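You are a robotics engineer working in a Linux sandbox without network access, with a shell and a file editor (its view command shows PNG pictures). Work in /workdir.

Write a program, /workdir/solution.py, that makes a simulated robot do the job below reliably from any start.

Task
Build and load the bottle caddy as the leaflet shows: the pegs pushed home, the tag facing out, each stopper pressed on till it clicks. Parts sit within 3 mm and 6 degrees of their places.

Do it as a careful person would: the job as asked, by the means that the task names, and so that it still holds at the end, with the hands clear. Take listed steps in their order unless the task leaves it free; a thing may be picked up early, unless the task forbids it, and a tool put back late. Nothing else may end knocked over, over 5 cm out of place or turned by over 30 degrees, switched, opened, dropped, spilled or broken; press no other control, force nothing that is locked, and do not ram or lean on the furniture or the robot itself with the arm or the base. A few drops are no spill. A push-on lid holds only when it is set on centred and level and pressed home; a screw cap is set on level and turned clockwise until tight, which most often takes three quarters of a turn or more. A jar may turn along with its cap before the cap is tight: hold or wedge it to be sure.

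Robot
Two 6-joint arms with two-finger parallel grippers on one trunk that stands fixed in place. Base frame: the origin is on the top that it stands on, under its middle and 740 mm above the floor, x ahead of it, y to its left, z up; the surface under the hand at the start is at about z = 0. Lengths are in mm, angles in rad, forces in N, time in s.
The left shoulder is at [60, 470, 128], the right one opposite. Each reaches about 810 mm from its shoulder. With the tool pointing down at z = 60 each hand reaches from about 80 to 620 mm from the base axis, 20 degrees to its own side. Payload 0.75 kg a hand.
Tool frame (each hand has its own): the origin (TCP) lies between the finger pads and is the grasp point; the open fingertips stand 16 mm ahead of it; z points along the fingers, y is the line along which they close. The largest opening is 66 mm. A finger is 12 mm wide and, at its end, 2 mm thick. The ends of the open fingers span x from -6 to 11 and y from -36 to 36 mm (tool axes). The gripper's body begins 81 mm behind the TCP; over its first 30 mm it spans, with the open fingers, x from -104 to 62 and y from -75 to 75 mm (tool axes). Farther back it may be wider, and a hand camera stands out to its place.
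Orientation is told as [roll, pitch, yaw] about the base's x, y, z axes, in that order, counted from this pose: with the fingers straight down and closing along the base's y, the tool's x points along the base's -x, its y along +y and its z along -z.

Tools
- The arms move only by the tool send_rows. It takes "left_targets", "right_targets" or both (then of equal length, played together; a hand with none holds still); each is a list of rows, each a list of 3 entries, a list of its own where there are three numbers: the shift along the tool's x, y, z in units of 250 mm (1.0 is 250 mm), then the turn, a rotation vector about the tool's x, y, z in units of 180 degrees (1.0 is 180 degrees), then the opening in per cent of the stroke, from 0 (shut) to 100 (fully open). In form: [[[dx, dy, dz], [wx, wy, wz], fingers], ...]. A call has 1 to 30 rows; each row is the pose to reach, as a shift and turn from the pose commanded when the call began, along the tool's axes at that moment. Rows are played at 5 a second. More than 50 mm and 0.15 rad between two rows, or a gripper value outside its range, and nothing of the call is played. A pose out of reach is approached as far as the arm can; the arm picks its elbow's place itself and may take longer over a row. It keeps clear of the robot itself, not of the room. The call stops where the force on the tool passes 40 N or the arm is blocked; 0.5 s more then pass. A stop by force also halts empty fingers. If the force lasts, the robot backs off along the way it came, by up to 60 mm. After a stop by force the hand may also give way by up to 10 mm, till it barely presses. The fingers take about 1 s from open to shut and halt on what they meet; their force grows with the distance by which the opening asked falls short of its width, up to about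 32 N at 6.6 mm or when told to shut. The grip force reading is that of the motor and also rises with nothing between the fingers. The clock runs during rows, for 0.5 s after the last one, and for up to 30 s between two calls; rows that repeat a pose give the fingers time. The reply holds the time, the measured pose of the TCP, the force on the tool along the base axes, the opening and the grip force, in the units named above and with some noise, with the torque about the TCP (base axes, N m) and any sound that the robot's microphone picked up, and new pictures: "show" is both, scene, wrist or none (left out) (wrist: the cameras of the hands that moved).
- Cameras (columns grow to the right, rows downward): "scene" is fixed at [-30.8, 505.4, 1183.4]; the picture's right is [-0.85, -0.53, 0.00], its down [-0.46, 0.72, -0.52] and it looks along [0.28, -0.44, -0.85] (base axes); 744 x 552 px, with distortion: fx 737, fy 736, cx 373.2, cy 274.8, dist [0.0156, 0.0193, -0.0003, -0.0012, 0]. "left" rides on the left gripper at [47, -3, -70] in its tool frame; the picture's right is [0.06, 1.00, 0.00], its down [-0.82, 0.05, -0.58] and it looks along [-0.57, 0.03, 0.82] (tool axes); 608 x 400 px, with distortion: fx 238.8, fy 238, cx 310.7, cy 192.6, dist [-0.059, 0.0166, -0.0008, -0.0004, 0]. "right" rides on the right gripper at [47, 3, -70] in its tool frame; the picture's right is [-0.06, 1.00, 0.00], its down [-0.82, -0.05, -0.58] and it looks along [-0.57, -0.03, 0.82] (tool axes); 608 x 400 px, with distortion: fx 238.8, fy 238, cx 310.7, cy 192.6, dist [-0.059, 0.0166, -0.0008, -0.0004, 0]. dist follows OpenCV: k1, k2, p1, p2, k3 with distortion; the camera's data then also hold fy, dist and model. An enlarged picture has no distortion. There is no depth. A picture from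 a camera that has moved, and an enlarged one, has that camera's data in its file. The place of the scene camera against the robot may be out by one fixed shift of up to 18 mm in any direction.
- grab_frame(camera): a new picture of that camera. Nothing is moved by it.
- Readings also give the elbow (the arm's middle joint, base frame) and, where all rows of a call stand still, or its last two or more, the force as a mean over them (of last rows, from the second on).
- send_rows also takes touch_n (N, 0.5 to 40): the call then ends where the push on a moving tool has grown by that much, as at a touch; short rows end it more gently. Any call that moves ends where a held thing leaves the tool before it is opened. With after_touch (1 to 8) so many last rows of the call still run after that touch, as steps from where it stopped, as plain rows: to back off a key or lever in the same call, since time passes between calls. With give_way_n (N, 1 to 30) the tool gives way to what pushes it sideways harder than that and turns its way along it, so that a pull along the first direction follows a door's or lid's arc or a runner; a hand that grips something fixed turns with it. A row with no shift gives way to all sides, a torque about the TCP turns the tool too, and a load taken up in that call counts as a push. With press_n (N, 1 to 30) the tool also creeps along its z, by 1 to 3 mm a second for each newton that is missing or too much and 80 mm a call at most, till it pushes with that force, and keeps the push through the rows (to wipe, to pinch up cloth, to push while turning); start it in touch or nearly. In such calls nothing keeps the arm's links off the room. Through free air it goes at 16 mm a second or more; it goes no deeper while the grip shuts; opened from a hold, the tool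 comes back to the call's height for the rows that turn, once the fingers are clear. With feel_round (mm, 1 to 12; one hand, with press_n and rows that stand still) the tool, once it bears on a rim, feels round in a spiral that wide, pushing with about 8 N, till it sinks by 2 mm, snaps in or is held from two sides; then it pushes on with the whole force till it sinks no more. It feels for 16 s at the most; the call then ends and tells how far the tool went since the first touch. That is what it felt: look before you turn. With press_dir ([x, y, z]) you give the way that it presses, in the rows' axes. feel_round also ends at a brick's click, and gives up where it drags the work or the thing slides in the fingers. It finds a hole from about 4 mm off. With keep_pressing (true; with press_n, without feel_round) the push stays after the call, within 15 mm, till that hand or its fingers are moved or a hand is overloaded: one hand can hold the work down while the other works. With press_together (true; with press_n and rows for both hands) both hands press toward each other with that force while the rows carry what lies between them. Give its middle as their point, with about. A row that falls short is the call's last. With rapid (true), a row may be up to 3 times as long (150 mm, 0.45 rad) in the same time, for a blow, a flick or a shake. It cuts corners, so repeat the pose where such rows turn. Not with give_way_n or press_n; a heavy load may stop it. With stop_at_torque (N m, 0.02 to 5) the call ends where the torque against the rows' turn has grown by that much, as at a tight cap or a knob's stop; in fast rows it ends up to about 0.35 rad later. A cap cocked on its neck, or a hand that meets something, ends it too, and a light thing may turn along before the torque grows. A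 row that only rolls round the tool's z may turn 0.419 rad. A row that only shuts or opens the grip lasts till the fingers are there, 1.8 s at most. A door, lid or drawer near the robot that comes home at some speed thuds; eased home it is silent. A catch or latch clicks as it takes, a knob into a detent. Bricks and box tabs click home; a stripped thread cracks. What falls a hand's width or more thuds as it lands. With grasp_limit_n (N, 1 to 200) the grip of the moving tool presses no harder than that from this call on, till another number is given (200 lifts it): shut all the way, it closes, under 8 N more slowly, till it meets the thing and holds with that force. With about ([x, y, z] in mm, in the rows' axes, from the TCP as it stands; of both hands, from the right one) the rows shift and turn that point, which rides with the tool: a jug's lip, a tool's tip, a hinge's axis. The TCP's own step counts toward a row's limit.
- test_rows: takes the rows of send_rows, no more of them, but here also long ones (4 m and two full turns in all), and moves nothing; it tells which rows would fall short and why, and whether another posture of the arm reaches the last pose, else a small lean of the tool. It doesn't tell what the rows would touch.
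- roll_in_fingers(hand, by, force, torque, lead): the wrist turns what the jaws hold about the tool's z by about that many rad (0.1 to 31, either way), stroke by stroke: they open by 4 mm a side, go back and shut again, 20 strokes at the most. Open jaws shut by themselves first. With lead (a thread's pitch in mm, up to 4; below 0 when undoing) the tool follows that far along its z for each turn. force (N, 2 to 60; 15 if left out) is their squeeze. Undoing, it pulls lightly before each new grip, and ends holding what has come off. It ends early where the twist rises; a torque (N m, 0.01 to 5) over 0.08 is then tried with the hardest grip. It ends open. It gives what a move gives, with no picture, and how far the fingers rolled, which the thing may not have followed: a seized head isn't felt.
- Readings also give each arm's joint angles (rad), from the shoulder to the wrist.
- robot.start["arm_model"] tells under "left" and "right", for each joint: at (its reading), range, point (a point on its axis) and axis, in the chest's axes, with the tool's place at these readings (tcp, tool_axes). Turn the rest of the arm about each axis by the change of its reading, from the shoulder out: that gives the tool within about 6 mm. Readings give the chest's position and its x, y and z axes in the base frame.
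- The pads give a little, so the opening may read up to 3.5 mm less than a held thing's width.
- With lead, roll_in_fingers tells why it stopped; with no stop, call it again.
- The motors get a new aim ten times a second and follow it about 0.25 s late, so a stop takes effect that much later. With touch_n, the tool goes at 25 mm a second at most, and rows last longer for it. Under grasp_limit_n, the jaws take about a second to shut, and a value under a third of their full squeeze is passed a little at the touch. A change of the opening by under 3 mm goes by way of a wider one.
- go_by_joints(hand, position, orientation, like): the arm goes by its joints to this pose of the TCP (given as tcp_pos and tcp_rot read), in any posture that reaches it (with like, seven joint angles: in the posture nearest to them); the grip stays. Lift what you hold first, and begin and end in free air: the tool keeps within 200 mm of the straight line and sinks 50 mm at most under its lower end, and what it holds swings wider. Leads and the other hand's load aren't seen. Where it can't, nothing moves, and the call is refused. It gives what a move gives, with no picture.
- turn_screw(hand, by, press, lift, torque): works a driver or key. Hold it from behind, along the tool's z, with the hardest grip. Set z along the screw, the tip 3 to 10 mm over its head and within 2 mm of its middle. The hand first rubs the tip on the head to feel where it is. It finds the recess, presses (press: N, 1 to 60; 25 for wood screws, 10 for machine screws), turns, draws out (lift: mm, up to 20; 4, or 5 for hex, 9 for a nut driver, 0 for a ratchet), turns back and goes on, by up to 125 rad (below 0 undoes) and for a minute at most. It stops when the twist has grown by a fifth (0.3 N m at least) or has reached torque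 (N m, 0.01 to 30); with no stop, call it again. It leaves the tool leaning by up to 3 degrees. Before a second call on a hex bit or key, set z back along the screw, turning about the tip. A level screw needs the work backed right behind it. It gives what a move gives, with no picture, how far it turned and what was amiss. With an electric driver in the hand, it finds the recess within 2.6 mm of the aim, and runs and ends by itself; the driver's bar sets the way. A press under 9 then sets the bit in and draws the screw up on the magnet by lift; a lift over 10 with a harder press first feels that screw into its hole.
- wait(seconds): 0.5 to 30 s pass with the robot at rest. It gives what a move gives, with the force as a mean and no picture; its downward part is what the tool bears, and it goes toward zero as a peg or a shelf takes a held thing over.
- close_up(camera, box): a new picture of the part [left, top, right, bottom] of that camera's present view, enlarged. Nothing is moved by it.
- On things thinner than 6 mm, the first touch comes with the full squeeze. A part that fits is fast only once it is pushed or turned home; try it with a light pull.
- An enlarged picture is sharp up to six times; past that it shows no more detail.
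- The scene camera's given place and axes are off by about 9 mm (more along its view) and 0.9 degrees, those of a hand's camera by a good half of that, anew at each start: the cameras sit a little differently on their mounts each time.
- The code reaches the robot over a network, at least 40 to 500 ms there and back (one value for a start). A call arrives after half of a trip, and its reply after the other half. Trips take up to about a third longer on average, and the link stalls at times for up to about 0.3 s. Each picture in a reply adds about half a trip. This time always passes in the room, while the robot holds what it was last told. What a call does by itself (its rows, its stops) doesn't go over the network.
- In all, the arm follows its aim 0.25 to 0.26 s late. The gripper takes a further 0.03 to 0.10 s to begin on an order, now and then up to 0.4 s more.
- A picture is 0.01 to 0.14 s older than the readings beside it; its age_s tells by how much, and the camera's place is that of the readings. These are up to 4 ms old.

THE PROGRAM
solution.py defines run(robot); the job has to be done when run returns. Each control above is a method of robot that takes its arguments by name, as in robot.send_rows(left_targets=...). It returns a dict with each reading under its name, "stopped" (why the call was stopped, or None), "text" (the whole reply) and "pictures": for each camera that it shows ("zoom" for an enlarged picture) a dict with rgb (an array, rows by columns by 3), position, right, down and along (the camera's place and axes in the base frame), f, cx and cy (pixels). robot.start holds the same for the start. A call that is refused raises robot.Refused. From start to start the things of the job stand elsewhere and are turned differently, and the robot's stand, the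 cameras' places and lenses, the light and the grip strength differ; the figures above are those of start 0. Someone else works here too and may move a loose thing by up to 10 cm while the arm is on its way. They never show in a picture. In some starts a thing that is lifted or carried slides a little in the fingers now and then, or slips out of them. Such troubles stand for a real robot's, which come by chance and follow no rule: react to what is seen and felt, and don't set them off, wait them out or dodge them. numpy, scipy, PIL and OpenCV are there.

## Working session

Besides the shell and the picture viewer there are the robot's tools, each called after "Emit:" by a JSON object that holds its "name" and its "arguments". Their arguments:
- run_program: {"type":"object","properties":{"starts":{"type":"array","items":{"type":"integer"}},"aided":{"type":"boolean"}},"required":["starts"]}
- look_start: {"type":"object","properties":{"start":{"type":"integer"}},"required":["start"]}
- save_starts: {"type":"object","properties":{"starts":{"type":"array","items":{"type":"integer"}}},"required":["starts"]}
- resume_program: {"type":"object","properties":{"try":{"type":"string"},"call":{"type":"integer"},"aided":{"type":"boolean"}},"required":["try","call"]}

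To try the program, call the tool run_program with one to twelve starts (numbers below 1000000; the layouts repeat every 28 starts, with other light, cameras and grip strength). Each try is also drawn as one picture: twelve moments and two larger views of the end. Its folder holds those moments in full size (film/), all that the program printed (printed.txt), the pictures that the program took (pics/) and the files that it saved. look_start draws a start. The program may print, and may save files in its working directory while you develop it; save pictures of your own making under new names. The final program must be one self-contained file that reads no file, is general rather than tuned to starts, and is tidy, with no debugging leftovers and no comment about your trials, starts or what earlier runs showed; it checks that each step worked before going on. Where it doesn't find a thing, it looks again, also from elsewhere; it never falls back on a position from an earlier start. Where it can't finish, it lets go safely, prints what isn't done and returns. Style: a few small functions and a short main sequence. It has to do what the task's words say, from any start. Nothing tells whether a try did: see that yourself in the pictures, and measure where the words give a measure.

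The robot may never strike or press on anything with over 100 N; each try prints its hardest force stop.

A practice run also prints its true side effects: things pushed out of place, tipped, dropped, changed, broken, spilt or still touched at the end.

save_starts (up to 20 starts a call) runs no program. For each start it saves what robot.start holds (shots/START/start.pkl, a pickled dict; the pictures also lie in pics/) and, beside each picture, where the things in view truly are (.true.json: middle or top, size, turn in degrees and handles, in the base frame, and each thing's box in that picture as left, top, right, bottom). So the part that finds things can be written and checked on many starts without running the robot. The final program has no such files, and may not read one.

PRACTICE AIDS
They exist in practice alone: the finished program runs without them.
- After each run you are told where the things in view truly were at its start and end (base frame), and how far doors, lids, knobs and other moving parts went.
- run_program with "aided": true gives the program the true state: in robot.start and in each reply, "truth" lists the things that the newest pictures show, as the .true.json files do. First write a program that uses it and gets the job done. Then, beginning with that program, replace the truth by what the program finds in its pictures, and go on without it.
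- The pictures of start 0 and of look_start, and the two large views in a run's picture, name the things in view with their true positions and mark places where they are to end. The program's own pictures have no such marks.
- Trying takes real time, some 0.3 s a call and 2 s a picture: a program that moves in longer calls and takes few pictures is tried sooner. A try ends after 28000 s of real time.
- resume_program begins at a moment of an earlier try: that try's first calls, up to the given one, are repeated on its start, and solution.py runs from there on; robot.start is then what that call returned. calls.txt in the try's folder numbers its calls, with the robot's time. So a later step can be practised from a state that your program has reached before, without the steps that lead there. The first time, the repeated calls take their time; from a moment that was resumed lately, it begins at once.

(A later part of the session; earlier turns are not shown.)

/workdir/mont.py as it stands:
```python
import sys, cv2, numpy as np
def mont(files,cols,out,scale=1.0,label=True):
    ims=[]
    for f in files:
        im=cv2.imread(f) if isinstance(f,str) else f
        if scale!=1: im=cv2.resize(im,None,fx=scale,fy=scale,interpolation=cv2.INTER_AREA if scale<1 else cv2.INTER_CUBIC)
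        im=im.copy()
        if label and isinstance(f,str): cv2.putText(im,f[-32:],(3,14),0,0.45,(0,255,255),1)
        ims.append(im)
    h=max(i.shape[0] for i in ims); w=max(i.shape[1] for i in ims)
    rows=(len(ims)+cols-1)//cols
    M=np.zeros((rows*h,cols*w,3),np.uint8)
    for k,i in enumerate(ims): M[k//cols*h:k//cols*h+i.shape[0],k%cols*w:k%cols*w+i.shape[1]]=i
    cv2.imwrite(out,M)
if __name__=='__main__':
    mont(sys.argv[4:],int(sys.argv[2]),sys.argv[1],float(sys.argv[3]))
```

```bash
cd /workdir; cat src/k_fit.py src/l_plan.py
```

```text
# ---------------------------------------------------------------- fitting each kind of part

PEG_HEAD = 2, 0, -9


def wiggle(rows, period=8):
    """Shares of the way done, each with a growing swing from side to side."""
    share = np.arange(1, rows + 1) / rows
    return zip(share, np.sin(2 * np.pi * share * rows / period) * np.minimum(1, 0.3 + 1.5 * share))


def sides_of(frame, ways):
    return unit(np.array(ways, float)) @ frame.pose[:3, :3].T


def slot_in(arm, board, caddy, seat):
    """Set a board into its grooves, first one lower corner and then the other, and work it down."""
    half, depth = board.shape.bounds[1, 0], 77.8 if board.shape is HANDLE else 51.7
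    first = -1 if inverse(board.local)[0, 3] > 0 else 1
    corners, tilt = [(first * half, 0, 0), (-first * half, 0, 0)], 3.8 * DEG

    def tool(sink, lean=0.0, out=0.0, aside=0.0, swing=0.0):
        corner = shift(first * (half + out), aside, depth - sink) @ turn(z=swing / half / 2) @ turn(y=first * lean)
        return caddy.pose @ seat @ corner @ shift(-first * half) @ inverse(board.local)

    def sunk():
        return depth - apply(inverse(caddy.pose @ seat) @ board.pose, corners)[:, 2]

    def start_corner():
        if sunk().max() > -2:
            with arm.in_touch():
                arm.glide(shift(z=sunk().max() + 6) @ arm.pose, 30)
        arm.glide(tool(-5, tilt, -1.2), 25)
        arm.settle(tool(-3, tilt, -1.2), (1.1, 0.7, 1.5, 1, 1, 0.6), board.pose, apply(board.local, corners[0]))
        return [tool(-2 + 7.5 * share, tilt, -1.2, 2.5 * swing) for share, swing in wiggle(16)]

    def other_corner():
        with arm.in_touch():
            arm.glide(tool(5.5, tilt, 0.5), 15)
            arm.settle(tool(6, tilt, 0.8), (1.1, 0.7, 1.5, 1, 1, 1), board.pose, apply(board.local, corners[1]), 3)
        return [tool(7 + 3 * share, tilt * (1 - 0.6 * share), 1.5, 0, 2.5 * swing) for share, swing in wiggle(16)]

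    ways = [(0.6 * i, j, 0.9) for i in (1, -1) for j in (1, -1)]
    view_from_aside(arm.partner, board.corners - 30 * UP, sides_of(board, ways), 280)
    watch(arm, caddy, np.r_[board.corners, caddy.corners])
    for attempt in range(10):
        path = start_corner() if sunk()[0] < 2 or attempt % 4 == 0 else other_corner()
        with arm.in_touch():
            arm.follow(path)
        watch(arm, caddy, np.r_[board.corners, caddy.corners])
        if sunk().min() > 2:
            break
    else:
        raise Trouble(f"the {board.name} doesn't find its grooves")
    lag, home = 0.0, tool(depth)
    with arm.in_touch():
        for _ in range(25):
            start = sunk().mean()
            if start > depth - 2:
                return
            step = min(10, depth + 1 - start)
            arm.play([arm.onward(home, -UP, step)], pace=0.1)
            lag = max(0, 0.7 * lag + start + step - sunk().mean())
            if lag > 6:
                start = sunk().mean()
                arm.follow([tool(start + 4 * share, 0, 2 * np.sin(5 * np.pi * share), 2.5 * swing)
                            for share, swing in wiggle(24, 6)])
                watch(arm, caddy, np.r_[board.corners, caddy.corners])
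                lag, home = 0.0, tool(depth)


@contextmanager
def braced(arm, caddy, side):
    """Hold the fingertips against one end of the caddy for a while; gives that push, if the hand reaches there."""
    pegs = [peg for peg in arm.world.all(PEG) if peg.parent is caddy and side * peg.local[0, 3] > 0]
    spot = apply(pegs[0].pose, PEG_HEAD) if pegs else apply(caddy.pose, (78 * side, 0, 76))
    way = np.array([-side, 0, 0])
    cost, _, tool = best_poke(arm, spot, caddy.pose[:3, :3] @ way, partner=True)
    if cost == np.inf:
        yield []
        return
    tool = inverse(caddy.pose) @ tool
    fingertips_to(arm, caddy, tool, way)
    yield [(arm, caddy.pose @ tool, caddy.pose[:3, :3] @ way)]
    arm.glide(caddy.pose @ shift(*-35 * way) @ tool, 40)


def insert_peg(arm, peg, caddy, seat):
    """Line the pin up with its hole and push it in till it holds; the other hand stops the caddy if it slides along."""
    def tool(out, aside=0.0, up=0.0):
        return caddy.pose @ seat @ shift(up, aside, -out) @ inverse(peg.local)

    def look_on():
        view_from_aside(arm.partner, points, sides_of(caddy, [(0.3 * side, 1, 0.5), (0.3 * side, -1, 0.5)]), 280)

    def left_out():
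        watch(arm, caddy, np.r_[peg.corners, points], 35, both=True)
        return -(inverse(caddy.pose @ seat) @ peg.pose)[2, 3]

    points, side = apply(caddy.pose @ seat, np.outer((5, -15, -35), UP)), np.sign(seat[0, 3])
    look_on()
    for attempt in range(5):
        left_out()
        arm.glide(tool(32), 30)
        left_out()
        arm.settle(tool(29), (0.7, 0.7, 2, 1.5, 1.5, 4), peg.pose, apply(peg.local, (0, 0, 34)))
        with arm.in_touch():
            arm.follow([tool(27 - 9 * share, attempt * swing, attempt * np.sin(3 * np.pi * share))
                        for share, swing in wiggle(6 + 18 * bool(attempt), 6)])
            if left_out() < 22.5:
                break
            arm.glide(arm.pose @ peg.local @ shift(z=-12) @ inverse(peg.local), 30)
    else:
        raise Trouble("the peg doesn't find its hole")
    push([(arm, tool(6), (caddy.pose @ seat)[:3, 2])], most=26, beyond=0)
    for attempt in range(3):
        out = left_out()
        if out < 10.5 + 0.7 * attempt:
            return
        with braced(arm.partner, caddy, -side) as brace, arm.in_touch():
            arm.follow([tool(out - 2 * share, 1.5 * swing, np.sin(3 * np.pi * share)) for share, swing in wiggle(12, 6)])
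            push([(arm, tool(5), (caddy.pose @ seat)[:3, 2]), *brace], most=18, beyond=3 * len(brace))
        look_on()
    if left_out() > 12:
        raise Trouble("the peg sticks")


def slide_tag(arm, tag, caddy, seat):
    """Lay the tag's lower edge against the wall above its holder, and slide it down."""
    def tool(high, inward=0.0, aside=0.0):
        return caddy.pose @ seat @ shift(aside, inward, high) @ turn(x=1.5 * DEG) @ inverse(tag.local)

    def place():
        watch(arm, caddy, np.r_[tag.corners, apply(caddy.pose @ seat, [(0, 0, 0)])], 45, both=True)
        return (inverse(caddy.pose @ seat) @ tag.pose)[:3, 3]

    ways = [(0.6 * i, j, 0.8) for i in (1, -1) for j in (1, -1)]
    view_from_aside(arm.partner, tag.corners - 40 * UP, sides_of(tag, ways), 260)
    for attempt in range(5):
        place()
        arm.glide(tool(42, -5), 30)
        arm.glide(tool(31, -3), 25)
        arm.settle(tool(29, -2.5), (0.6, 1.5, 2, 1, 1, 1), tag.pose, tag.local[:3, 3])
        with arm.in_touch():
            arm.glide(tool(28, 1.5), 10)
            arm.follow([tool(26 - 8 * share, 1.5, (1.5 + 0.7 * attempt) * swing) for share, swing in wiggle(16)])
            _, inward, high = place()
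            if high < 21.5 and inward > -3:
                arm.glide(shift(z=3 - high) @ arm.pose, 20)
                return
            arm.glide(shift(z=15) @ arm.pose, 30)
    raise Trouble("the tag doesn't find its holder")


def lower_bottle(arm, bottle, caddy, seat):
    """Lower the bottle into the middle of its compartment."""
    def tool(high):
        return caddy.pose @ seat @ shift(z=high) @ inverse(bottle.local)

    def height():
        return (bottle.pose - caddy.pose @ seat)[2, 3]

    ways = sides_of(caddy, [(0.5 * i, np.sign(seat[1, 3]), 1) for i in (1, 0, -1)])
    view_from_aside(arm.partner, apply(caddy.pose @ seat, np.outer((60, 85, 110, 170), UP)), ways, 340)
    for high in (high for high in (90, 84, 35, 7, 1.5) if high < height() + 15):
        watch(arm, caddy, np.r_[bottle.corners, caddy.corners], both=high == 7)
        if high < 10 and height() > 45:
            raise Trouble("the bottle doesn't go in")
        arm.glide(tool(high), min(30, 10 + high))
        arm.settle(tool(high), (0.9, 0.9, min(3, high), 1, 1, 8), caddy.pose, bottle.local[:3, 3], 3 if high > 2 else 6)
    centre_bottle(arm, bottle, caddy, seat)


def centre_bottle(arm, bottle, caddy, seat):
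    """Let the bottle stand free and see where it stands; if that is off, grip it again and move it by so much."""
    for attempt in range(5):
        let_go(arm, caddy, gap=15)
        arm.world.place(bottle, levelled(bottle.local, seat[2, 3]), SEATED, caddy)
        view = arm.partner.zoom(np.r_[bottle.corners, caddy.corners], 15)
        seen = arm.world.observe(view, caddy, 0, NUDGED) and arm.world.observe(view, bottle, (3, 3, 0, 0, 0, 0))
        off = (bottle.pose - caddy.pose @ seat)[:2, 3]
        if not seen or norm(off) < 1.3 + 0.15 * attempt or attempt == 4:
            return
        with arm.in_touch():
            arm.open(0)
        arm.world.place(bottle, inverse(arm.pose) @ bottle.pose, GRIPPED, arm, arm.pose @ PAD)
        goal = shift(*-off, 1.5) @ arm.pose
        arm.glide(shift(z=7) @ goal, 15)
        arm.glide(goal, 10)
        arm.settle(goal, (0.6, 0.6, 1, 1, 1, 8), caddy.pose, bottle.local[:3, 3])


def past_neighbours(x, y):
    """Directions from which no other bottle is before or behind the one that stands at x, y in the caddy."""
    return [(-0.7 * x, y, 25), (x, -0.6 * y, 25)]


def press_stopper(arm, stopper, caddy, seat):
    """Set the stopper on its bottle's mouth and press till it clicks."""
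    bottle = bottle_under(arm.world, caddy.pose @ seat)
    neck = apply(bottle.pose, np.outer((130, 175, 195, 225), UP))

    def tool(high):
        return stopper_seat(arm.world, caddy.pose @ seat) @ shift(z=high) @ inverse(stopper.local)

    view_from_aside(arm.partner, neck, sides_of(caddy, past_neighbours(*seat[:2, 3])), 270)
    for high in (45, 17):
        watch(arm, caddy, np.r_[neck, stopper.corners, bottle.corners], 30, True, bottle)
        arm.glide(tool(high), 30)
    arm.settle(tool(14), (0.9, 0.9, 2, 1.2, 1.2, 5), caddy.pose, stopper.local[:3, 3])
    with arm.in_touch():
        arm.glide(tool(4), 15)
    push([(arm, tool(0), -UP)], most=29)


def bottle_under(world, seat):
    return min(world.all(*BOTTLES.values()), key=lambda bottle: norm((bottle.pose - seat)[:2, 3]))


def stopper_seat(world, seat):
    """The seat, moved onto the mouth of the bottle that stands there."""
    return shift(*(apply(bottle_under(world, seat).pose, 178 * UP) - seat[:3, 3])[:2]) @ seat


# ---------------------------------------------------------------- the leaflet's steps, and who does them how

class Kind:
    """How one kind of part is gripped, lifted, fitted and pressed home, and how it may be put down on the way."""

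    def __init__(self, width, grips, lift, turns, fit, press_spot, rests=(), release=np.eye(4)):
        self.width, (self.costs, self.grips), self.lift, self.fit = width, grips, lift, fit
        self.turns = np.array([turn(z=2 * np.pi * k / turns) for k in range(turns)])
        self.press_spot, self.rests, self.release = press_spot, rests, release

    def taking(self, arm, thing, pose, costs):
        """Adds for each grip how awkward it is to take the thing at this pose."""
        costs, picks = costs.copy(), pose @ self.grips
        for tools in (picks, picks @ shift(z=-HOVER), shift(z=self.lift) @ picks):
            left = np.isfinite(costs)
            costs[left] += strain(arm, tools[left], self.width + 18, [thing], least=0)
        return costs

    def placing(self, arm, thing, seat, way, costs, grips=None):
        """Adds for each turn and grip how awkward it is to bring the thing to a seat, from so far away."""
        costs, grips = np.tile(costs, (len(self.turns), 1)), self.grips if grips is None else grips
        places = seat @ self.turns[:, None] @ self.release @ grips
        if thing and thing.shape in BOTTLES.values():
            costs += 0.07 * (arm.postures(places) - arm.postures(thing.pose @ grips))[..., 5] ** 2
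        for tools in (shift(*way) @ places, places, places @ shift(z=-40)):
            left = np.isfinite(costs)
            costs[left] += strain(arm, tools[left], self.width + 8, [thing], least=0)
        return costs


def peg_grips():
    """Grips square to the peg's head, and costlier ones across its corners that will do to move it on the table."""
    costs, grips = grips_at([(-1.5, 1)], (30, 15, 0, -15, -30, -38, -46), (-45, -25, 0, 25, 45), inverse(LYING))
    return costs + 10 * abs(grips[:, 2, 1]), grips


KINDS = {
    DIVIDER: Kind(5.9, grips_at([(x, 57) for x in (-58, -50, 50, 58)], (-45, -35, -25, 25, 35, 45)),
                  34, 2, slot_in, (14, 0, 66)),
    HANDLE: Kind(12, grips_at([(0, 156)], range(-45, 46, 15)), 34, 2, slot_in, (0, 0, 168)),
    PEG: Kind(17.3, peg_grips(), 30, 1, insert_peg, PEG_HEAD, [shift(z=9) @ LYING]),
    TAG: Kind(3.9, grips_at([(0, 57)], range(-60, 61, 15)), 34, 1, slide_tag, (0, 0, 62),
              release=shift(z=3) @ turn(x=2 * DEG)),
    **dict.fromkeys(BOTTLES.values(), Kind(28, grips_at([(0, 161)], (0, 15, 30, 45), ROUND),
                                           25, 12, lower_bottle, (0, 0, 178), [np.eye(4)])),
    **dict.fromkeys(STOPPERS.values(), Kind(27, grips_at([(0, 19)], (0, 15, 30, 45, 135), ROUND),
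                                            25, 12, press_stopper, (0, 0, 28), [np.eye(4), shift(z=14) @ LYING]))}


class Step:
    """One part's seat in the caddy, where it starts from on its way in, and from which sides it is best seen."""

    def __init__(self, name, shape, seat, way, sides):
        self.shape, self.kind, self.seat, self.way = shape, KINDS[shape], seat, np.array(way, float)
        self.name, self.sides, self.part, self.askew, self.heard = name, sides, None, False, []
        self.costs = np.where(abs(self.kind.grips[:, 2, 1]) < 0.1, self.kind.costs, np.inf)

    def choices(self, world):
        return [self.part] if self.part else loose(world, self.shape)

    def turned(self, caddy):
        """The seat in the one of its turns that is nearest to the part's."""
        spin = (inverse(caddy.pose) @ self.part.pose)[:3, :3]
        return max(self.seat @ self.kind.turns, key=lambda seat: np.trace(seat[:3, :3].T @ spin))

    def placing(self, arm, thing, caddy, costs, grips=None):
        return self.kind.placing(arm, thing, caddy.pose @ self.seat, caddy.pose[:3, :3] @ self.way, costs, grips)


COMPARTMENTS = [(-33.5, 36.5, GREEN, WHITE), (33.5, 36.5, BROWN, YELLOW),
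                (-33.5, -36.5, BROWN, YELLOW), (33.5, -36.5, GREEN, WHITE)]
BUILDING = [Step("divider", DIVIDER, on_table(0, 0, np.pi / 2, 8), (0, 0, 85),
                 [(x, y, 1.5) for x in (1, -1) for y in (1, -1)]),
            Step("handle", HANDLE, shift(z=8), (0, 0, 108), [(0, 1, 0.8), (0, -1, 0.8)]),
            *(Step("peg", PEG, turn(z=np.arccos(-x)) @ shift(-87, 0, 68) @ LYING, (58 * x, 0, 0),
                   [(0.2 * x, y, 1) for y in (1, -1, 0)]) for x in (-1, 1)),
            Step("tag", TAG, shift(0, -79.6, 22), (0, -15, 61), [(0.6, -1, 0.8), (-0.6, -1, 0.8)])]
PEGS = BUILDING[2:4]
LOADING = [Step("bottle", BOTTLES[glass], shift(x, y, 8), (0, 0.8 * y, 108), [(0, y, 30), (x, y, 40)])
           for x, y, glass, _ in COMPARTMENTS]
CLOSING = [Step("stopper", STOPPERS[cap], shift(x, y, 176.5), (0, 0, 60), past_neighbours(x, y))
           for x, y, _, cap in COMPARTMENTS]
AWKWARD = 4.5


def loose(world, *shapes):
    return [thing for thing in world.all(*shapes) if thing.parent in (None, *world.all(STAND))]


def farthest_first(steps, arm, caddy):
    return sorted(steps, key=lambda step: -norm((caddy.pose @ step.seat - arm.shoulder)[:3, 3]))


def best_take(arms, step, caddy):
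    """The cost, arm, part and grip that do the step best in one go."""
    options = []
    for arm, thing in itertools.product(arms, step.choices(arms[0].world)):
        costs = step.placing(arm, thing, caddy, step.kind.taking(arm, thing, thing.pose, step.costs)).min(0)
        options.append((costs.min(), arm, thing, step.kind.grips[costs.argmin()]))
    return cheapest(options)


def step_effort(arms, step, caddy):
    """About how awkward the step is as things stand, if its part may be put down on the way."""
    kind = step.kind
    if not kind.rests:
        return best_take(arms, step, caddy)[0]
    placing = min(step.placing(arm, None, caddy, step.costs).min() for arm in arms)
    return 1 + placing + min(kind.taking(arm, thing, thing.pose, kind.costs).min() if np.isfinite(placing) else 0
                             for arm in arms for thing in step.choices(arm.world)) / 3


def free_spots(world, thing, count):
    """Places on the table with room around them."""
    spots = np.c_[CHANCE.uniform((60, -420), (520, 420), (1500, 2)), np.full(1500, 10)]
    room = np.min([gaps(other, spots) for other in world.things if other not in (world.room, thing)], axis=0)
    spots = spots[room > 38 + thing.shape.bounds[1, 0]]
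    return spots[np.argsort(norm(spots - thing.middle, axis=1) * CHANCE.uniform(size=len(spots)))[:count]]


def best_move(arms, thing, rating):
    """The cost, arm, thing, grip and resting pose that move a thing to where it is rated best."""
    kind, options = KINDS[thing.shape], []
    takes = {arm: kind.taking(arm, thing, thing.pose, kind.costs / 2) for arm in arms}
    spots = free_spots(arms[0].world, thing, 150 if len(kind.turns) == 1 else 40)
    for spot, rest in itertools.product(spots, kind.rests) if np.isfinite(list(takes.values())).any() else ():
        pose = on_table(*spot[:2], CHANCE.uniform(-np.pi, np.pi)) @ rest
        then = rating(pose)
        for arm in arms:
            if then + takes[arm].min() / 3 < cheapest(options)[0]:
                costs = kind.placing(arm, thing, pose, 35 * UP, takes[arm])
                spin, grip = np.unravel_index(costs.argmin(), costs.shape)
                options.append((then + costs.min() / 3, arm, thing, kind.grips[grip], pose @ kind.turns[spin]))
    return cheapest(options)


def best_relay(arms, step, caddy):
    """The move that best makes a part ready for the step."""
    onward = {arm: step.placing(arm, None, caddy, step.costs).min(0) for arm in arms}

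    def rating(thing, pose):
        return min(step.kind.taking(arm, thing, pose, onward[arm]).min() for arm in arms)

    return cheapest(best_move(arms, thing, partial(rating, thing)) for thing in step.choices(arms[0].world))


def best_clearing(arms, caddy, effort):
    """The move of a bottle that best lessens an effort."""
    def rating(bottle, pose):
        home, bottle.local = bottle.local, pose
        kind = KINDS[bottle.shape]
        cost = effort() + min(kind.taking(arm, bottle, pose, kind.costs).min() for arm in arms)
        bottle.local = home
        return cost + np.exp(1 - gaps(caddy, pose[None, :3, 3])[0] / 80)

    return cheapest(best_move(arms, bottle, partial(rating, bottle))
                    for bottle in loose(arms[0].world, *BOTTLES.values())
                    if rating(bottle, on_table(350, -700)) < AWKWARD)


def put_down(arm, pose):
    """Set the held thing on the table."""
    thing = arm.load
    arm.travel(shift(z=35) @ pose @ inverse(thing.local), 0.6)
    view_from_aside(arm.partner, thing.corners)
    check_load(arm, arm.partner.zoom(thing.corners, 25))
    arm.glide(shift(z=8) @ pose @ inverse(thing.local), 35)
    with arm.in_touch():
        arm.glide(shift(z=-1) @ pose @ inverse(thing.local), 12)
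    let_go(arm)
    arm.world.place(thing, pose, (3, 3, 0.3, 0.3, 0.3, 4))
    arm.glide(arm.pose @ shift(z=-HOVER), 50)


def set_aside(arm):
    """Put the held thing down on a free place."""
    thing, kind = arm.load, KINDS[arm.load.shape]
    poses = [on_table(*spot[:2], CHANCE.uniform(-np.pi, np.pi)) @ rest
             for spot in free_spots(arm.world, thing, 80) for rest in kind.rests or [np.eye(4)]]
    costs = np.array([kind.placing(arm, thing, pose, 35 * UP, np.zeros(1), inverse(thing.local)[None])[:, 0]
                      for pose in poses])
    best, spin = np.unravel_index(costs.argmin(), costs.shape)
    put_down(arm, poses[best] @ kind.turns[spin])


WALL_GRIPS = [(width, grips_at([(x, top - 12) for x in spots], range(-45, 46, 15), frame=turn(z=yaw) @ shift(y=out)))
              for width, top, out, spots, yaws in ((13.9, 86, 71, (-62, -45, -22, 22, 45, 62), (-np.pi / 2, np.pi / 2)),
                                                   (9.9, 60, 72, (-40, -18, 18, 40), (0, np.pi))) for yaw in yaws]


def caddy_path(start, move):
    return np.array([shift(*move[:2] * share) @ start @ turn(z=move[2] * share) for share in np.linspace(0, 1, 9)])


def best_drag(arms, caddy, path):
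    """The cost, arm, grip and wall thickness with which the caddy is best drawn along a path."""
    options = []
    for arm, (width, (costs, grips)) in itertools.product(arms, WALL_GRIPS):
        costs = costs.copy()
        for caddy.local, back in ((path[-1], 0), (path[-1], HOVER), (path[4], 0), (path[0], HOVER), (path[0], 0)):
            left = np.isfinite(costs)
            costs[left] += strain(arm, caddy.pose @ grips[left] @ shift(z=-back), width + 18, least=0)
        rolls = arm.postures(path[:, None] @ grips)[..., 5]
        costs[abs(np.diff(rolls, axis=0)).max(0) > 1] = np.inf
        options.append((costs.min(), arm, grips[costs.argmin()], width))
    return cheapest(options)


def best_shift(arms, caddy, effort):
    """The cost, arm, grip, wall thickness and move of the caddy that best lessen an effort."""
    world, start, options = arms[0].world, caddy.local, []
    outline = np.concatenate([apply(inverse(start) @ thing.pose, thing.shape.points[::3])
                              for thing in world.family(caddy)])
    others = [thing for thing in world.things if thing not in (world.room, *world.family(caddy))]
    for size in np.linspace(0.6, 3, 160):
        move = size * unit(CHANCE.normal(size=3)) * (40, 40, 26 * DEG)
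        path = caddy_path(start, move)
        room = np.min([gaps(thing, np.array([apply(pose, outline) for pose in path])).min(1) for thing in others], 0)
        if size > cheapest(options)[0] - 2.5:
            break
        if room.min() > min(12, room[0] - 1):
            caddy.local = path[-1]
            cost = size + effort()
            if cost < cheapest(options)[0]:
                toil, *how = best_drag(arms, caddy, path)
                options.append((cost + toil / 4, *how, move))
    caddy.local = start
    return cheapest(options)


def shift_caddy(caddy, arm, grip, width, move):
    """Draw the caddy over the table by one of its walls."""
    take(arm, caddy, grip, width, 0)
    path, held = caddy_path(levelled(caddy.pose), move), caddy.local
    arm.world.place(caddy, path[0], ADRIFT)
    with arm.in_touch():
        arm.follow(list(path[1:] @ inverse(held)), pace=0.2)
        arm.world.place(caddy, levelled(arm.pose @ held), (10, 10, 0.2, 0.1, 0.1, 7))
        arm.open(width + 18)
    arm.glide(arm.pose @ shift(z=-HOVER), 50)
    look_at(arm, caddy)
```

```bash
cd /workdir; cat src/m_main.py dev/m_common.py dev/m_all.py
```

```text
# ---------------------------------------------------------------- doing and checking the steps

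def take_part(step, arm, thing, grip, lift):
    """Take the step's part; should that have to be done again, another grip is preferred."""
    step.costs += 0.4 * (step.kind.grips == grip).all((1, 2))
    take(arm, thing, grip, step.kind.width, lift)
    step.part = thing
    return arm


def make_way(arms, caddy, effort, direct, move=(np.inf,)):
    """Move a thing or the caddy where that costs less than going on directly; tells whether it did."""
    shove = np.inf,
    if min(direct, move[0]) > AWKWARD:
        move = cheapest([move, best_clearing(arms, caddy, effort)])
    if min(direct, move[0]) > AWKWARD:
        shove = best_shift(arms, caddy, effort)
    if shove[0] - 1 < min(direct, move[0]):
        shift_caddy(caddy, *shove[1:])
    elif move[0] < direct:
        _, arm, thing, grip, pose = move
        take(arm, thing, grip, KINDS[thing.shape].width, KINDS[thing.shape].lift)
        put_down(arm, pose)
    return min(shove[0] - 1, move[0]) < direct


def fetch(arms, step, caddy):
    """Take a part for the step; where no hand could bring it in, first move the part, a bottle or the caddy."""
    for _ in range(5):
        check_table(arms)
        cost, *how = best_take(arms, step, caddy)
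        relay = best_relay(arms, step, caddy) if cost > AWKWARD - 1 else (np.inf,)
        if not make_way(arms, caddy, partial(step_effort, arms, step, caddy), cost, relay):
            if cost == np.inf:
                break
            return take_part(step, *how, step.kind.lift)
    raise Trouble("no hand can bring the part to its place")


def bring_in(arm, step, caddy):
    """Carry the held part to where its way into the caddy begins."""
    grip = inverse(step.part.local)
    costs = step.placing(arm, step.part, caddy, np.zeros(1), grip[None])[:, 0]
    starts = caddy.pose @ shift(*step.way) @ step.seat @ step.kind.turns @ grip
    park(arm.partner)
    arm.travel(starts[np.argmin(np.minimum(costs, 10 - joint_room(arm.postures(starts))))], 0.6)
    arm.world.observe(arm.zoom(caddy.corners, 20), caddy, 0, NUDGED)


def put_in(arms, step, caddy):
    """Fit the step's part, be it on the table, in a hand or askew in its seat; returns the arm that did it."""
    if step.askew:
        cost, *how = best_take(arms, step, caddy)
        step.askew = False
        if cost == np.inf:
            raise Trouble(f"no hand can grip the {step.part.name} to set it right")
        arm = take_part(step, *how, 8)
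    else:
        arm = next((arm for arm in arms if arm.load), None) or fetch(arms, step, caddy)
        bring_in(arm, step, caddy)
    step.kind.fit(arm, step.part, caddy, step.turned(caddy))
    if arm.load:
        let_go(arm, caddy)
    arm.glide(arm.pose @ shift(z=-40), 50)
    return arm


def measure(arms, step, caddy):
    """Look at a part that was let go of; its pose as seen from its seat."""
    thing, world, seat = step.part, arms[0].world, step.turned(caddy)
    if step in CLOSING:
        seat = inverse(caddy.pose) @ stopper_seat(world, caddy.pose @ seat)
    start, doubt = seat @ shift(z=(inverse(seat) @ thing.local)[2, 3]), (1, 1, 4, 1, 1, 1)
    if step in LOADING:
        start, doubt = levelled(thing.local, seat[2, 3]), (2, 2, 0, 0, 0, 0)
    world.place(thing, start, SEATED, caddy)
    spot = apply(thing.pose, [step.kind.press_spot])
    for arm, move in itertools.product(arms, (False, True)):
        if move:
            park(arm.partner)
            view_from_aside(arm, spot, sides_of(caddy, step.sides))
        view = arm.zoom(thing.corners, 45)
        if not move and (gaps(thing, view.pose[None, :3, 3])[0] < 170 or not view.shows(view.project(spot)).all()):
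            continue
        place_seen = world.observe(view, caddy, 0, NUDGED, SHOVED)
        place_seen |= step in CLOSING and world.observe(view, bottle_under(world, thing.pose))
        if place_seen and world.observe(view, thing, doubt, (3, 3, 15, 8, 8, 3), axes=thing.pose):
            return inverse(seat) @ thing.local
    try:
        look_for(arms[0], world.place(thing, levelled(thing.pose), ADRIFT))
    except Lost:
        world.place(thing, start, SEATED, caddy)
    raise Trouble(f"the {thing.name} isn't seen in its place")


def press_down(arms, step, caddy):
    """Press a part home with one hand's fingertips."""
    spot = apply(step.part.pose, step.kind.press_spot)
    cost, arm, tool = cheapest(best_poke(arm, spot, -UP) for arm in arms)
    if cost == np.inf:
        raise Trouble(f"no hand reaches the {step.part.name} to press on it")
    tool = inverse(caddy.pose) @ tool
    park(arm.partner)
    fingertips_to(arm, caddy, tool, -UP)
    push([(arm, caddy.pose @ tool, -UP)], 29 if step in CLOSING else 16, (step.part.local - step.seat)[2, 3] + 7)
    arm.glide(shift(z=35) @ arm.pose, 50)
    return arm


def best_squeeze(arms, caddy):
    """The cost of pressing on both pegs at once, and each arm's tool pose and way in the caddy's frame."""
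    pegs = [step.part for step in PEGS]
    plans = [[best_poke(arm, apply(peg.pose, PEG_HEAD), peg.pose[:3, 2]) for arm, peg in zip(order, pegs)]
             for order in (arms, arms[::-1])]
    cost, plan = cheapest(((plan[0][0] + plan[1][0]) / 3, plan) for plan in plans)
    return cost, [(arm, inverse(caddy.pose) @ tool, peg.local[:3, 2]) for (_, arm, tool), peg in zip(plan, pegs)]


def press_pegs(arms, caddy):
    """Push both pegs home at once, one hand against the other."""
    cost, pushes = best_squeeze(arms, caddy)
    if cost == np.inf:
        make_way(arms, caddy, lambda: best_squeeze(arms, caddy)[0], cost)
        raise Trouble("the hands didn't reach both pegs")
    park(pushes[1][0])
    for arm, tool, way in pushes:
        fingertips_to(arm, caddy, tool, way)
    push([(arm, caddy.pose @ tool, caddy.pose[:3, :3] @ way) for arm, tool, way in pushes], most=16, beyond=22)
    for arm, tool, way in pushes:
        arm.glide(caddy.pose @ shift(*-35 * way) @ tool, 40)
    for step in PEGS:
        step.part.local = step.seat
    arms[0].world.loosen(caddy, NUDGED)


def push_pegs_home(arms, caddy):
    for _ in range(3):
        press_pegs(arms, caddy)
        if all(measure(arms, step, caddy)[2, 3] > -1.5 for step in PEGS):
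            return
    raise Trouble("the pegs don't go home")


def see_seated(arms, step, caddy, leeway):
    """Check that a part sits in its place, and press it home if it stands too high or hasn't clicked."""
    for pressed in range(3):
        offset = measure(arms, step, caddy)
        high = offset[2, 3]
        if step in LOADING and norm(offset[:3, 3]) > leeway or offset[2, 2] < np.cos(9 * DEG) and step in CLOSING:
            break
        if step in CLOSING:
            if high < (3.5 if step.heard[-1:] == ["snap"] else 1.5 if pressed else -np.inf):
                return
        elif step in PEGS or high < leeway:
            if step in BUILDING and step not in PEGS:
                arms[0].world.place(step.part, step.turned(caddy), SEATED, caddy)
            return
        arm = press_down(arms, step, caddy)
        arms = [arm.partner, arm]
    step.askew = step not in BUILDING
    raise Trouble(f"the {step.part.name} doesn't sit right")


def draw_back(arm, caddy):
    """Move the hand straight back, or its load straight out, till it is clear or the arm's reach ends."""
    thing, way = arm.load, -arm.pose[:3, 2]
    if thing:
        way = -thing.pose[:3, 2] if thing.shape is PEG and gaps(caddy, thing.corners).min() < 5 else UP
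    tools = np.array([shift(*far * way) @ arm.pose for far in range(0, 121 if thing else 71, 10)])
    joints = arm.postures(tools)
    room = arm.room(joints, load=thing and (thing.shape, thing.local), partner=False)
    reached = np.cumprod(joint_room(joints) >= min(-0.1, joint_room(joints[0])))
    best = np.argmax(np.minimum(room, 12)[:reached.sum()])
    if best:
        arm.glide(tools[best], 30)


def recover(arm, step, caddy, regrip):
    """After trouble: draw the hand back, look for what it has lost, and put down what it shouldn't keep."""
    thing = arm.load
    if thing and arm.width < KINDS[thing.shape].width / 2 - 0.5:
        arm.world.place(thing, levelled(thing.pose), ADRIFT)
    if not arm.anchored:
        arm.anchor()
    if not arm.load and arm.opening < arm.width + 2:
        arm.open(arm.width + 16)
    draw_back(arm, caddy)
    if thing and not arm.load:
        arm.open(STROKE)
        look_for(arm, thing)
    elif thing and KINDS[thing.shape].rests and (regrip or thing is not step.part):
        set_aside(arm)


def do_step(arms, step, caddy):
    """Bring one part to its place and see that it sits there, trying again after trouble."""
    arms[0].world.heard, arm = step.heard, arms[1]
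    for attempt in range(8):
        try:
            for hand in arms if attempt else ():
                recover(hand, step, caddy, regrip=attempt % 2 == 0)
            if step.part is None or step.part.parent is not caddy or step.askew:
                arm = put_in(arms, step, caddy)
            see_seated([arm.partner, arm], step, caddy, leeway=min(2.9, 2 + 0.3 * attempt))
            if step is PEGS[-1]:
                push_pegs_home(arms, caddy)
            return
        except (Trouble, arm.robot.Refused) as trouble:
            print(f"{step.name}: {trouble}")
    if not (step.askew and step in LOADING):
        raise Trouble("too many attempts went wrong")
    print(f"Not done: a {step.part.name} stands in its compartment, but isn't seen within 3 mm of the middle.")


def wake(arms):
    """Raise the arms and draw them in."""
    for arm in arms:
        arm.anchor()
        with suppress(Trouble):
            arm.glide(arm.shoulder @ shift(*380 * unit((arm.pose - arm.shoulder)[:2, 3]), 200) @ DOWN, 200)
    for arm in arms:
        park(arm)


def retire(arms):
    """Put down what is still held and take the hands out of the way."""
    for arm in sorted(arms, key=lambda arm: arm.load is None) * 2:
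        with suppress(Trouble, arm.robot.Refused):
            if arm.load:
                set_aside(arm)
            park(arm)


def run(robot):
    world, steps = World(), BUILDING + LOADING + CLOSING
    arms = [Arm(robot, side, world) for side in ("left", "right")]
    arms[0].partner, arms[1].partner = arms[::-1]
    try:
        wake(arms)
        take_stock(arms)
        caddy, = world.all(CADDY)
        steps = BUILDING + farthest_first(LOADING, arms[1], caddy) + farthest_first(CLOSING, arms[1], caddy)
        while steps:
            do_step(arms, steps[0], caddy)
            steps.pop(0)
    except (Trouble, Lost, robot.Refused) as reason:
        print(f"Stopped, as {reason}. Not done: {', '.join(step.name for step in steps)}.")
    retire(arms)
MERIT=[0]
def _climb(s,*a,real=Sketch.climb):
    r=real(s,*a); MERIT[0]=r[1]; return r
Sketch.climb=_climb
def errors(w,TT):
    out=[]
    for t in w.things[5:]:
        C=[o for o in TT if o.shape is t.shape]
        if not C: continue
        o=min(C,key=lambda o:norm(o.middle-t.middle)); a=np.arccos(np.clip(o.pose[:3,2]@t.pose[:3,2],-1,1))/DEG if len(t.shape.profile) else norm(tw(inverse(o.pose)@t.pose)[3:])
        out.append((t.name,norm(o.middle-t.middle),a))
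    return out
def spy_on(robot):
    obs=World.observe; play=Arm.play; settle=Arm.settle; match=World.match; N=[0,None,False]; M=[]; K=set(robot.start)|{'truth'}
    def rel(w,t):
        if t.shape in BOTTLES.values() and isinstance(t.parent,Thing): return 'at %s'%(t.local[:2,3]-np.sign(t.local[:2,3])*(33.5,36.5)).round(1)
        if not(isinstance(t.parent,Arm) and hasattr(w,'seat')) or t.shape is CADDY or not w.all(CADDY): return ''
        D=inverse(w.all(CADDY)[0].pose@w.seat)@t.pose
        return 'rel %s'%tw(max(D@KINDS[t.shape].turns,key=np.trace)).round(1)
    def matched(w,v,t,*a,**k):
        m=match(w,v,t,*a,**k); M.append((m,tw(inverse(t.pose)@m.found.pose))); return m
    def observe(w,v,t,*a,**k):
        M.clear(); ok=obs(w,v,t,*a,**k); m,d=max(M,key=lambda x:x[0].share)
        if getattr(v,'quiet',0): return ok
        if N[1] is not v: N[0]+=1; N[1]=v; v.seen=[]
        v.seen.append(t); snap('%03d'%N[0],v,v.seen,w)
        say(f'o{N[0]} c{robot.n} {t.name[-7:]}',*[f'{x.share:.2f}' for x,_ in M],f'/{m.count} s{getattr(m,"surprise",0):.1f}',d.round(1),'' if ok else 'NOT SEEN',rel(w,t)); return ok
    def played(a,*x,**k):
        r=play(a,*x,**k)
        if set(r)-K: say('KEYS',{q:r[q] for q in set(r)-K}); K.update(r)
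        extra=[l for l in r['text'].split('\n') if not l.startswith(('left_','right_','chest','time_s','left joints','right joints','picture','stops so'))]
        if extra or a.touching and not N[2]: say(f'c{robot.n} F',np.round(r[a.side+'_wrist_force']),rel(a.world,a.load) if a.load else '',*['EXTRA '+e[:150] for e in extra]); pickle.dump((robot.n,a.side,a.aim,a.joints,a.sag,r.get(a.side+'_mean force')),open('touch.pkl','ab'))
        return r
    def settled(a,*x,**k):
        n=robot.n; N[2]=True; e=settle(a,*x,**k); N[2]=False; say(f'settle {e:.1f} in {robot.n-n}'); return e
    World.observe=observe; World.match=matched; Arm.play=played; Arm.settle=settled
    def told(name,show):
        f=globals()[name]
        def g(*a,**k): say(name.upper(),*show(*a)); return f(*a,**k)
        globals()[name]=g
    mt=move_together
    def moved(aims,rows):
        mt(aims,rows)
        for a in aims: say(f'c{robot.n} P',np.round(a.reply.get(a.side+'_mean force',[0,0,0])),rel(a.world,a.load) if a.load else apply(inverse(a.world.all(CADDY)[0].pose)@a.pose,(3,0,16)).round(1),a.world.heard or '','EXTRA '+str(a.reply['stopped']) if a.halted else '')
    globals()['move_together']=moved
    ms=measure
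    def measured(a,st,c,**k):
        D=ms(a,st,c,**k); say('RESULT',st.part.name,tw(D).round(1),a[0].world.heard); return D
    globals()['measure']=measured
    told('braced',lambda a,c,s:(a.side,s)); told('let_go',lambda a,*r:(a.load.name,'tool y in caddy',(inverse(a.world.all(CADDY)[0].pose)@a.pose)[:2,1].round(1),(inverse(a.world.all(CADDY)[0].pose@a.world.seat)@a.load.pose)[:3,3].round(1)))
    told('press_down',lambda *a:()); told('press_pegs',lambda *a:()); told('set_aside',lambda *a:()); told('look_for',lambda a,t:(t.name,t.middle.round(),'c%d'%robot.n))
    told('put_down',lambda a,p:(a.side,a.load.name,p[:3,3].round(),p[2,2]))
    told('take',lambda a,t,*r:(a.side,t.name,t.middle.round(),'c%d'%robot.n))
    told('shift_caddy',lambda c,a,g,wd,m:(a.side,g[:3,3].round(),(m/[1,1,DEG]).round()))
_run,_do,_stock,_survey,_ov,_print=run,do_step,take_stock,survey,overhead_view,print
def print(*a,**k):
    if not k: say('TROUBLE',*a)
    _print(*a,**k)
def run(robot):
    global do_step,take_stock,survey,overhead_view
    robot=Counted(robot); P=[]; N=[0]
    def resume():
        arms,parts=load('/workdir/runs/%s/step%d.ck'%RESUME,robot); w=arms[0].world; c,=w.all(CADDY); N[0]=RESUME[1]; spy_on(robot)
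        for s,p in zip(BUILDING+LOADING+CLOSING,parts): s.part=p
        try:
            for st in [s for s in BUILDING+farthest_first(LOADING,arms[1],c)+farthest_first(CLOSING,arms[1],c) if not s.part][:globals().get('STEPS',99)]: do_step(arms,st,c)
        except (Trouble,Lost) as e: print('Stopped',e)
        retire(arms)
    def survey(a): P.append(_survey(a)); return P[-1]
    def overhead_view(arms):
        v=_ov(arms)
        if P: pickle.dump(({**robot.start,'parked':1,'pictures':{**robot.start['pictures'],**robot.last['pictures']}},*P,[]),open('survey.pkl','wb')); P.clear()
        return v
    def take_stock(arms):
        real=find
        def f(w,v,fam): ok=real(w,v,fam); say('found' if ok else 'LOOK not found',fam[0].name,fam[0].middle.round(),'%.2f'%MERIT[0],len(v)); return ok
        globals()['find']=f; _stock(arms); pickle.dump([(t.name,t.pose,t.middle) for t in arms[0].world.things],open('stock.pkl','wb')); spy_on(robot)
        if globals().get('ONLY_STOCK'): raise Lost('only stock')
    def do_step(arms,st,c):
        say('==',N[0],st.name,robot.n,'cpu %.0f'%time.process_time()); arms[0].world.seat=st.seat; save(f'step{N[0]}',robot,(arms,[s.part for s in BUILDING+LOADING+CLOSING])); N[0]+=1
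        _do(arms,st,c)
    resume() if robot.start['time_s']>5 else _run(robot); say('== end',robot.n,'cpu %.0f'%time.process_time())
```

```bash
cd /workdir; cat src/e_world.py; grep -n "" runs/024_start147/log.txt | sed -n '/PUT_DOWN/,+14p' | cut -c1-200 | head -90
```

```text
# ---------------------------------------------------------------- what is believed to be where

ADRIFT = (100, 100, 0.2, 0.1, 0.1, 40)
RATTLED = (1.5, 0.7, 0.3, 2, 0.5, 0.7)
NUDGED = (4, 4, 0, 0, 0, 3)
SHOVED = (15, 15, 0, 0, 0, 10)


class World:
    """A Kalman filter over the poses of the things and the errors of arms and cameras."""

    def __init__(self):
        self.frames, self.cover, self.heard = [], np.zeros((0, 0)), []
        self.room, self.overhead = Thing("room", ROOM, shift(640)), None
        self.things = [self.room, Thing("post", POST, np.eye(4)), Thing("pole", POLE, shift(z=60) @ turn(y=-18 * DEG)),
                       Thing("foot", FOOT, shift(60, 470)), Thing("foot", FOOT, shift(60, -470))]

    def all(self, *shapes):
        return [thing for thing in self.things if thing.shape in shapes]

    def family(self, thing):
        return [thing] + [other for other in self.things if other.parent is thing]

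    def slots(self, frame):
        if frame not in self.frames:
            self.frames.append(frame)
            self.cover = np.pad(self.cover, (0, 6))
        return slice(6 * self.frames.index(frame), 6 * self.frames.index(frame) + 6)

    def loosen(self, frame, doubt, axes=None, keep=1.0):
        """Keep a share of the frame's error and add a new doubt to it."""
        slots, spread = self.slots(frame), frame.spread(doubt, axes)
        self.cover[slots] *= keep
        self.cover[:, slots] *= keep
        self.cover[slots, slots] += spread @ spread.T
        return frame

    def place(self, thing, local, doubt, parent=None, axes=None):
        """Begin afresh with a thing's pose."""
        thing.local, thing.parent = local, parent
        if thing not in self.things:
            self.things.append(thing)
        return self.loosen(thing, doubt, axes, keep=0)

    def sway(self, frame):
        """How the frame moves with each of the errors."""
        sway = np.zeros((6, len(self.cover))) if frame.parent is None else self.sway(frame.parent)
        if frame in self.frames:
            sway[:, self.slots(frame)] += frame.effects()
        return sway

    def seen_sway(self, view, thing):
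        return adjoint(inverse(thing.pose)) @ (self.sway(thing) - self.sway(view.camera))

    def match(self, view, thing, doubt=0, axes=None, **options):
        sway, extra = self.seen_sway(view, thing), thing.spread(doubt, axes)
        scale = np.repeat([1, 50], 3)
        sizes, ways = np.linalg.eigh((2 * sway @ self.cover @ sway.T + extra @ extra.T) * np.outer(scale, scale))
        return Match(view, thing, self.things, ways * np.sqrt(sizes + 1e-3) / scale[:, None], **options)

    def learn(self, view, thing, match):
        """Correct all poses by what a match shows."""
        sway = self.seen_sway(view, thing)
        gain = self.cover @ sway.T @ np.linalg.inv(np.eye(6) + match.weight @ sway @ self.cover @ sway.T)
        errors = gain @ (match.weight @ to_twist(inverse(thing.pose) @ match.found.pose) + match.pull)
        self.cover -= gain @ match.weight @ sway @ self.cover
        self.cover = (self.cover + self.cover.T) / 2
        for frame, error in zip(self.frames, errors.reshape(-1, 6)):
            frame.correct(error)
        view.pose = view.camera.pose

    def observe(self, view, thing, *doubts, axes=None):
        """Learn from a view of a thing that may have moved by one of the doubts; tells whether it was seen."""
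        best = 0.52, None, None
        for doubt in doubts or [0]:
            match = self.match(view, thing, doubt, axes)
            merit = (match.count >= 14) * match.share - 0.08 * max(0, match.surprise - 3)
            if merit > best[0] + 0.08:
                best = merit, match, doubt
            if merit > 0.86:
                break
        if best[1]:
            self.learn(view, self.loosen(thing, best[2], axes), best[1])
        return best[1] is not None
191:PUT_DOWN left peg [118. 143. 9.] 6.123233995736766e-17
192:KEYS {'right hand out of reach, approached as far as the arm can': "row 11 (row 11: the arm can't take that pose from this posture; short by 4.0 mm and 0.017 rad)"}
193:c217 F [-1. -0. 6.]  EXTRA right hand out of reach, approached as far as the arm can: row 11 (row 11: the arm can't take that pose from this posture; short by 4.0 mm and 0.017 r
194:TROUBLE peg: the right arm was held up on its way: None
195:SET_ASIDE
196:PUT_DOWN left peg [197. 246. 9.] 6.123233995736765e-17
197:o57 c223 peg 0.08 0.09 0.10 /78 s0.7 [ 7.3 -0.8 -0.4 -0.4 -4.2 -0.7] NOT SEEN rel [ 21.2 251.1 188.9 -20.4 0.8 -0.8]
198:c225 F [-1. -1. 6.] rel [ 59.4 252.1 191.7 -20.4 -0.5 0.1]
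199:LET_GO peg tool y in caddy [-0.3 0.9] [ 59.4 252.1 191.7]
200:c226 F [ 0. -0. 4.] rel [ 60.1 252.2 191.6 -20.4 -0.5 -0.1]
201:LOOK_FOR brown bottle [ 209. -188. 89.] c229
202:LOOK not found brown bottle [ 209. -188. 89.] 0.00 2
203:c233 F [ 1. 2. -7.]  EXTRA right hand out of reach, approached as far as the arm can: row 6 (row 6: joint 5 at its end (1 is at the shoulder); short by 19.0 mm and 0.122 rad)
204:LOOK not found brown bottle [ 209. -188. 89.] 0.00 3
205:c236 F [ -7. -8. -12.]  EXTRA right hand out of reach, approached as far as the arm can: row 1 (row 1: joint 5 at its end (1 is at the shoulder); short by 12.0 mm and 0.122 rad)
```

```bash
cd /workdir; cat dev/base.py | sed -n '/^#DEV/,$p'; ls runs/024_start147 | grep -v '^o_' | head -30; sed -n 170,182p runs/024_start147/calls.txt | cut -c1-300
```

```text
#DEV
import os,pickle,json,sys,time
np.set_printoptions(precision=2,suppress=True,linewidth=200)
sys.path.insert(0,'/workdir')
from mont import mont
def loadpic(f):
    p=json.load(open(f[:-4]+'.json')); p={k:(np.array(v) if isinstance(v,list) else v) for k,v in p.items()}
    p['rgb']=cv2.imread(f)[:,:,::-1].copy(); return p
def truth(s):
    T={}
    for c in ['scene','left','right']:
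        for t in json.load(open(f'/workdir/shots/{s}/pics/000_{c}.true.json'))['things']:
            T[(t['name'],tuple(t['centre']))]=t
    return list(T.values())
def tw(T):
    t=to_twist(T); t[3:]/=DEG; return t
def overlay(view,things,others=None,k=1,txt=''):
    im=cv2.resize(view.rgb[:,:,::-1],None,fx=k,fy=k,interpolation=cv2.INTER_CUBIC)
    for t in things:
        P,u,n,ch=visible_edges(view,t,things if others is None else others)
        for p,c in zip(u,ch.any(1)):
            x,y=np.round((p+.5)*k-.5).astype(int); im[y:y+1+(k>1.5),x:x+1+(k>1.5)]=(0,255,0) if c else (255,0,255)
    cv2.putText(im,txt,(3,14),0,0.5,(0,255,255),1)
    return im
def darkmask(v):
    g=cv2.GaussianBlur(v.rgb.astype(np.float32),(0,0),1.5)
    m=((g.max(2)<75)&(g[...,0]<g[...,2]+6)).astype(np.uint8)
    m=cv2.morphologyEx(m,cv2.MORPH_OPEN,np.ones((5,5)))
    v.free[cv2.dilate(m,np.ones((11,11)))>0]=0
def thing_of(t):
    n=t['name']; x,y,z=t['centre']; P=on_table(x,y,t['yaw']*DEG,t['foot_top_z'][0])
    if n=='bottle caddy': return Thing(n,CADDY,P@shift(y=3.8))
    if n=='cross divider': return Thing(n,DIVIDER,P@turn(z=-np.pi/2))
    if n=='locking peg': return Thing(n,PEG,P@shift(-12.5,0,9)@turn(y=np.pi/2))
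    if 'small' in n: return Thing(n,BOTTLES[BROWN if 'brown' in n else GREEN],P)
    if n.endswith('stopper'): return Thing(n,STOPPERS[YELLOW if 'yel' in n else WHITE],P@shift(z=28)@turn(x=np.pi) if t['tilt']>150 else P)
    S={'handle board':HANDLE,'chalk tag':TAG,'slotted board stand':STAND,'stopper block':STRIP}.get(n)
    return S and Thing(n,S,P)
def rectify(v,F,x0,x1,y0,y1,k):
    X,Y=np.meshgrid(np.arange(x0,x1,1/k),np.arange(y1,y0,-1/k))
    im=v.sample(v.project(apply(F,np.dstack([X,Y,0*X])))).clip(0,255)[:,:,::-1]
    im=(255*(im/255)**0.7).astype(np.uint8).copy()
    st=10 if k<8 else 2
    for x in range(x0-x0%st,x1,st):
        for y in range(y0-y0%st,y1+1,st): cv2.circle(im,(round((x-x0)*k),round((y1-y)*k)),1 if x%(5*st)==0 or y%(5*st)==0 else 0,(0,255,255) if x*y else (0,0,255),-1)
    return im
def readpose(r,h):
    M=shift(*r[h+'_tcp_pos']); M[:3,:3]=Rotation.from_euler('xyz',r[h+'_tcp_rot']).as_matrix(); return M@DOWN
def true_things(T):
    out=[x for x in map(thing_of,T) if x]
    for t in T:
        if t['name']=='leaflet': out.append(Thing('leaflet',LEAFLET,on_table(*t['centre'][:2],t['yaw']*DEG)@shift(y=-95)@turn(x=-28*DEG)))
    return out
class Counted:
    def __init__(s,r,n=0): s.r=r; s.n=n; s.start=r.start; s.Refused=r.Refused; s.last=r.start
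    def __getattr__(s,k):
        f=getattr(s.r,k)
        def g(**a):
            s.n+=1; s.last=f(**a); return s.last
        return g
def _ids():
    G=globals(); D={k:v for k,v in G.items() if isinstance(v,(Shape,Thing)) and k.isupper() or isinstance(v,type) and v.__module__==Shape.__module__ or type(v)==type(_ids) and v.__module__==Shape.__module__}
    D.update({f'B{k}':v for k,v in BOTTLES.items()}); D.update({f'S{k}':v for k,v in STOPPERS.items()}); return D
def save(name,robot,obj):
    D={id(v):k for k,v in _ids().items()}; D[id(robot)]='robot'
    class P(pickle.Pickler):
        def persistent_id(s,o): return D.get(id(o))
    with open(f'{name}.ck','wb') as f: P(f).dump((robot.n,obj))
    open('ck.txt','a').write(f'{name} {robot.n}\n')
def load(path,robot):
    D=_ids(); D['robot']=robot
    class U(pickle.Unpickler):
        def persistent_load(s,k): return D[k]
    n,obj=U(open(path,'rb')).load()
    if robot is not None: robot.n=n
    return obj
def say(*a): print(*[' '.join(str(x).split()) for x in a],file=open('log.txt','a'))
def snap(name,view,things,world):
    im=overlay(view,things,world.things,1,name); im[cv2.Canny(view.free*255,1,2)>0]=(0,255,255); cv2.imwrite(f'o_{name}.png',im,[cv2.IMWRITE_PNG_COMPRESSION,1])
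calls.txt
ck.txt
film
film.png
log.txt
pics
printed.txt
solution.py
step0.ck
step1.ck
step2.ck
step3.ck
stock.pkl
survey.pkl
touch.pkl
170 309.5 s close_up
171 309.9 s close_up
172 311.8 s send_rows
173 313.6 s send_rows
174 313.7 s close_up
175 314.2 s grab_frame
176 321.2 s send_rows
177 327.1 s send_rows
178 329.0 s send_rows
179 330.1 s send_rows
180 330.3 s close_up
181 331.8 s send_rows
182 332.0 s close_up
```

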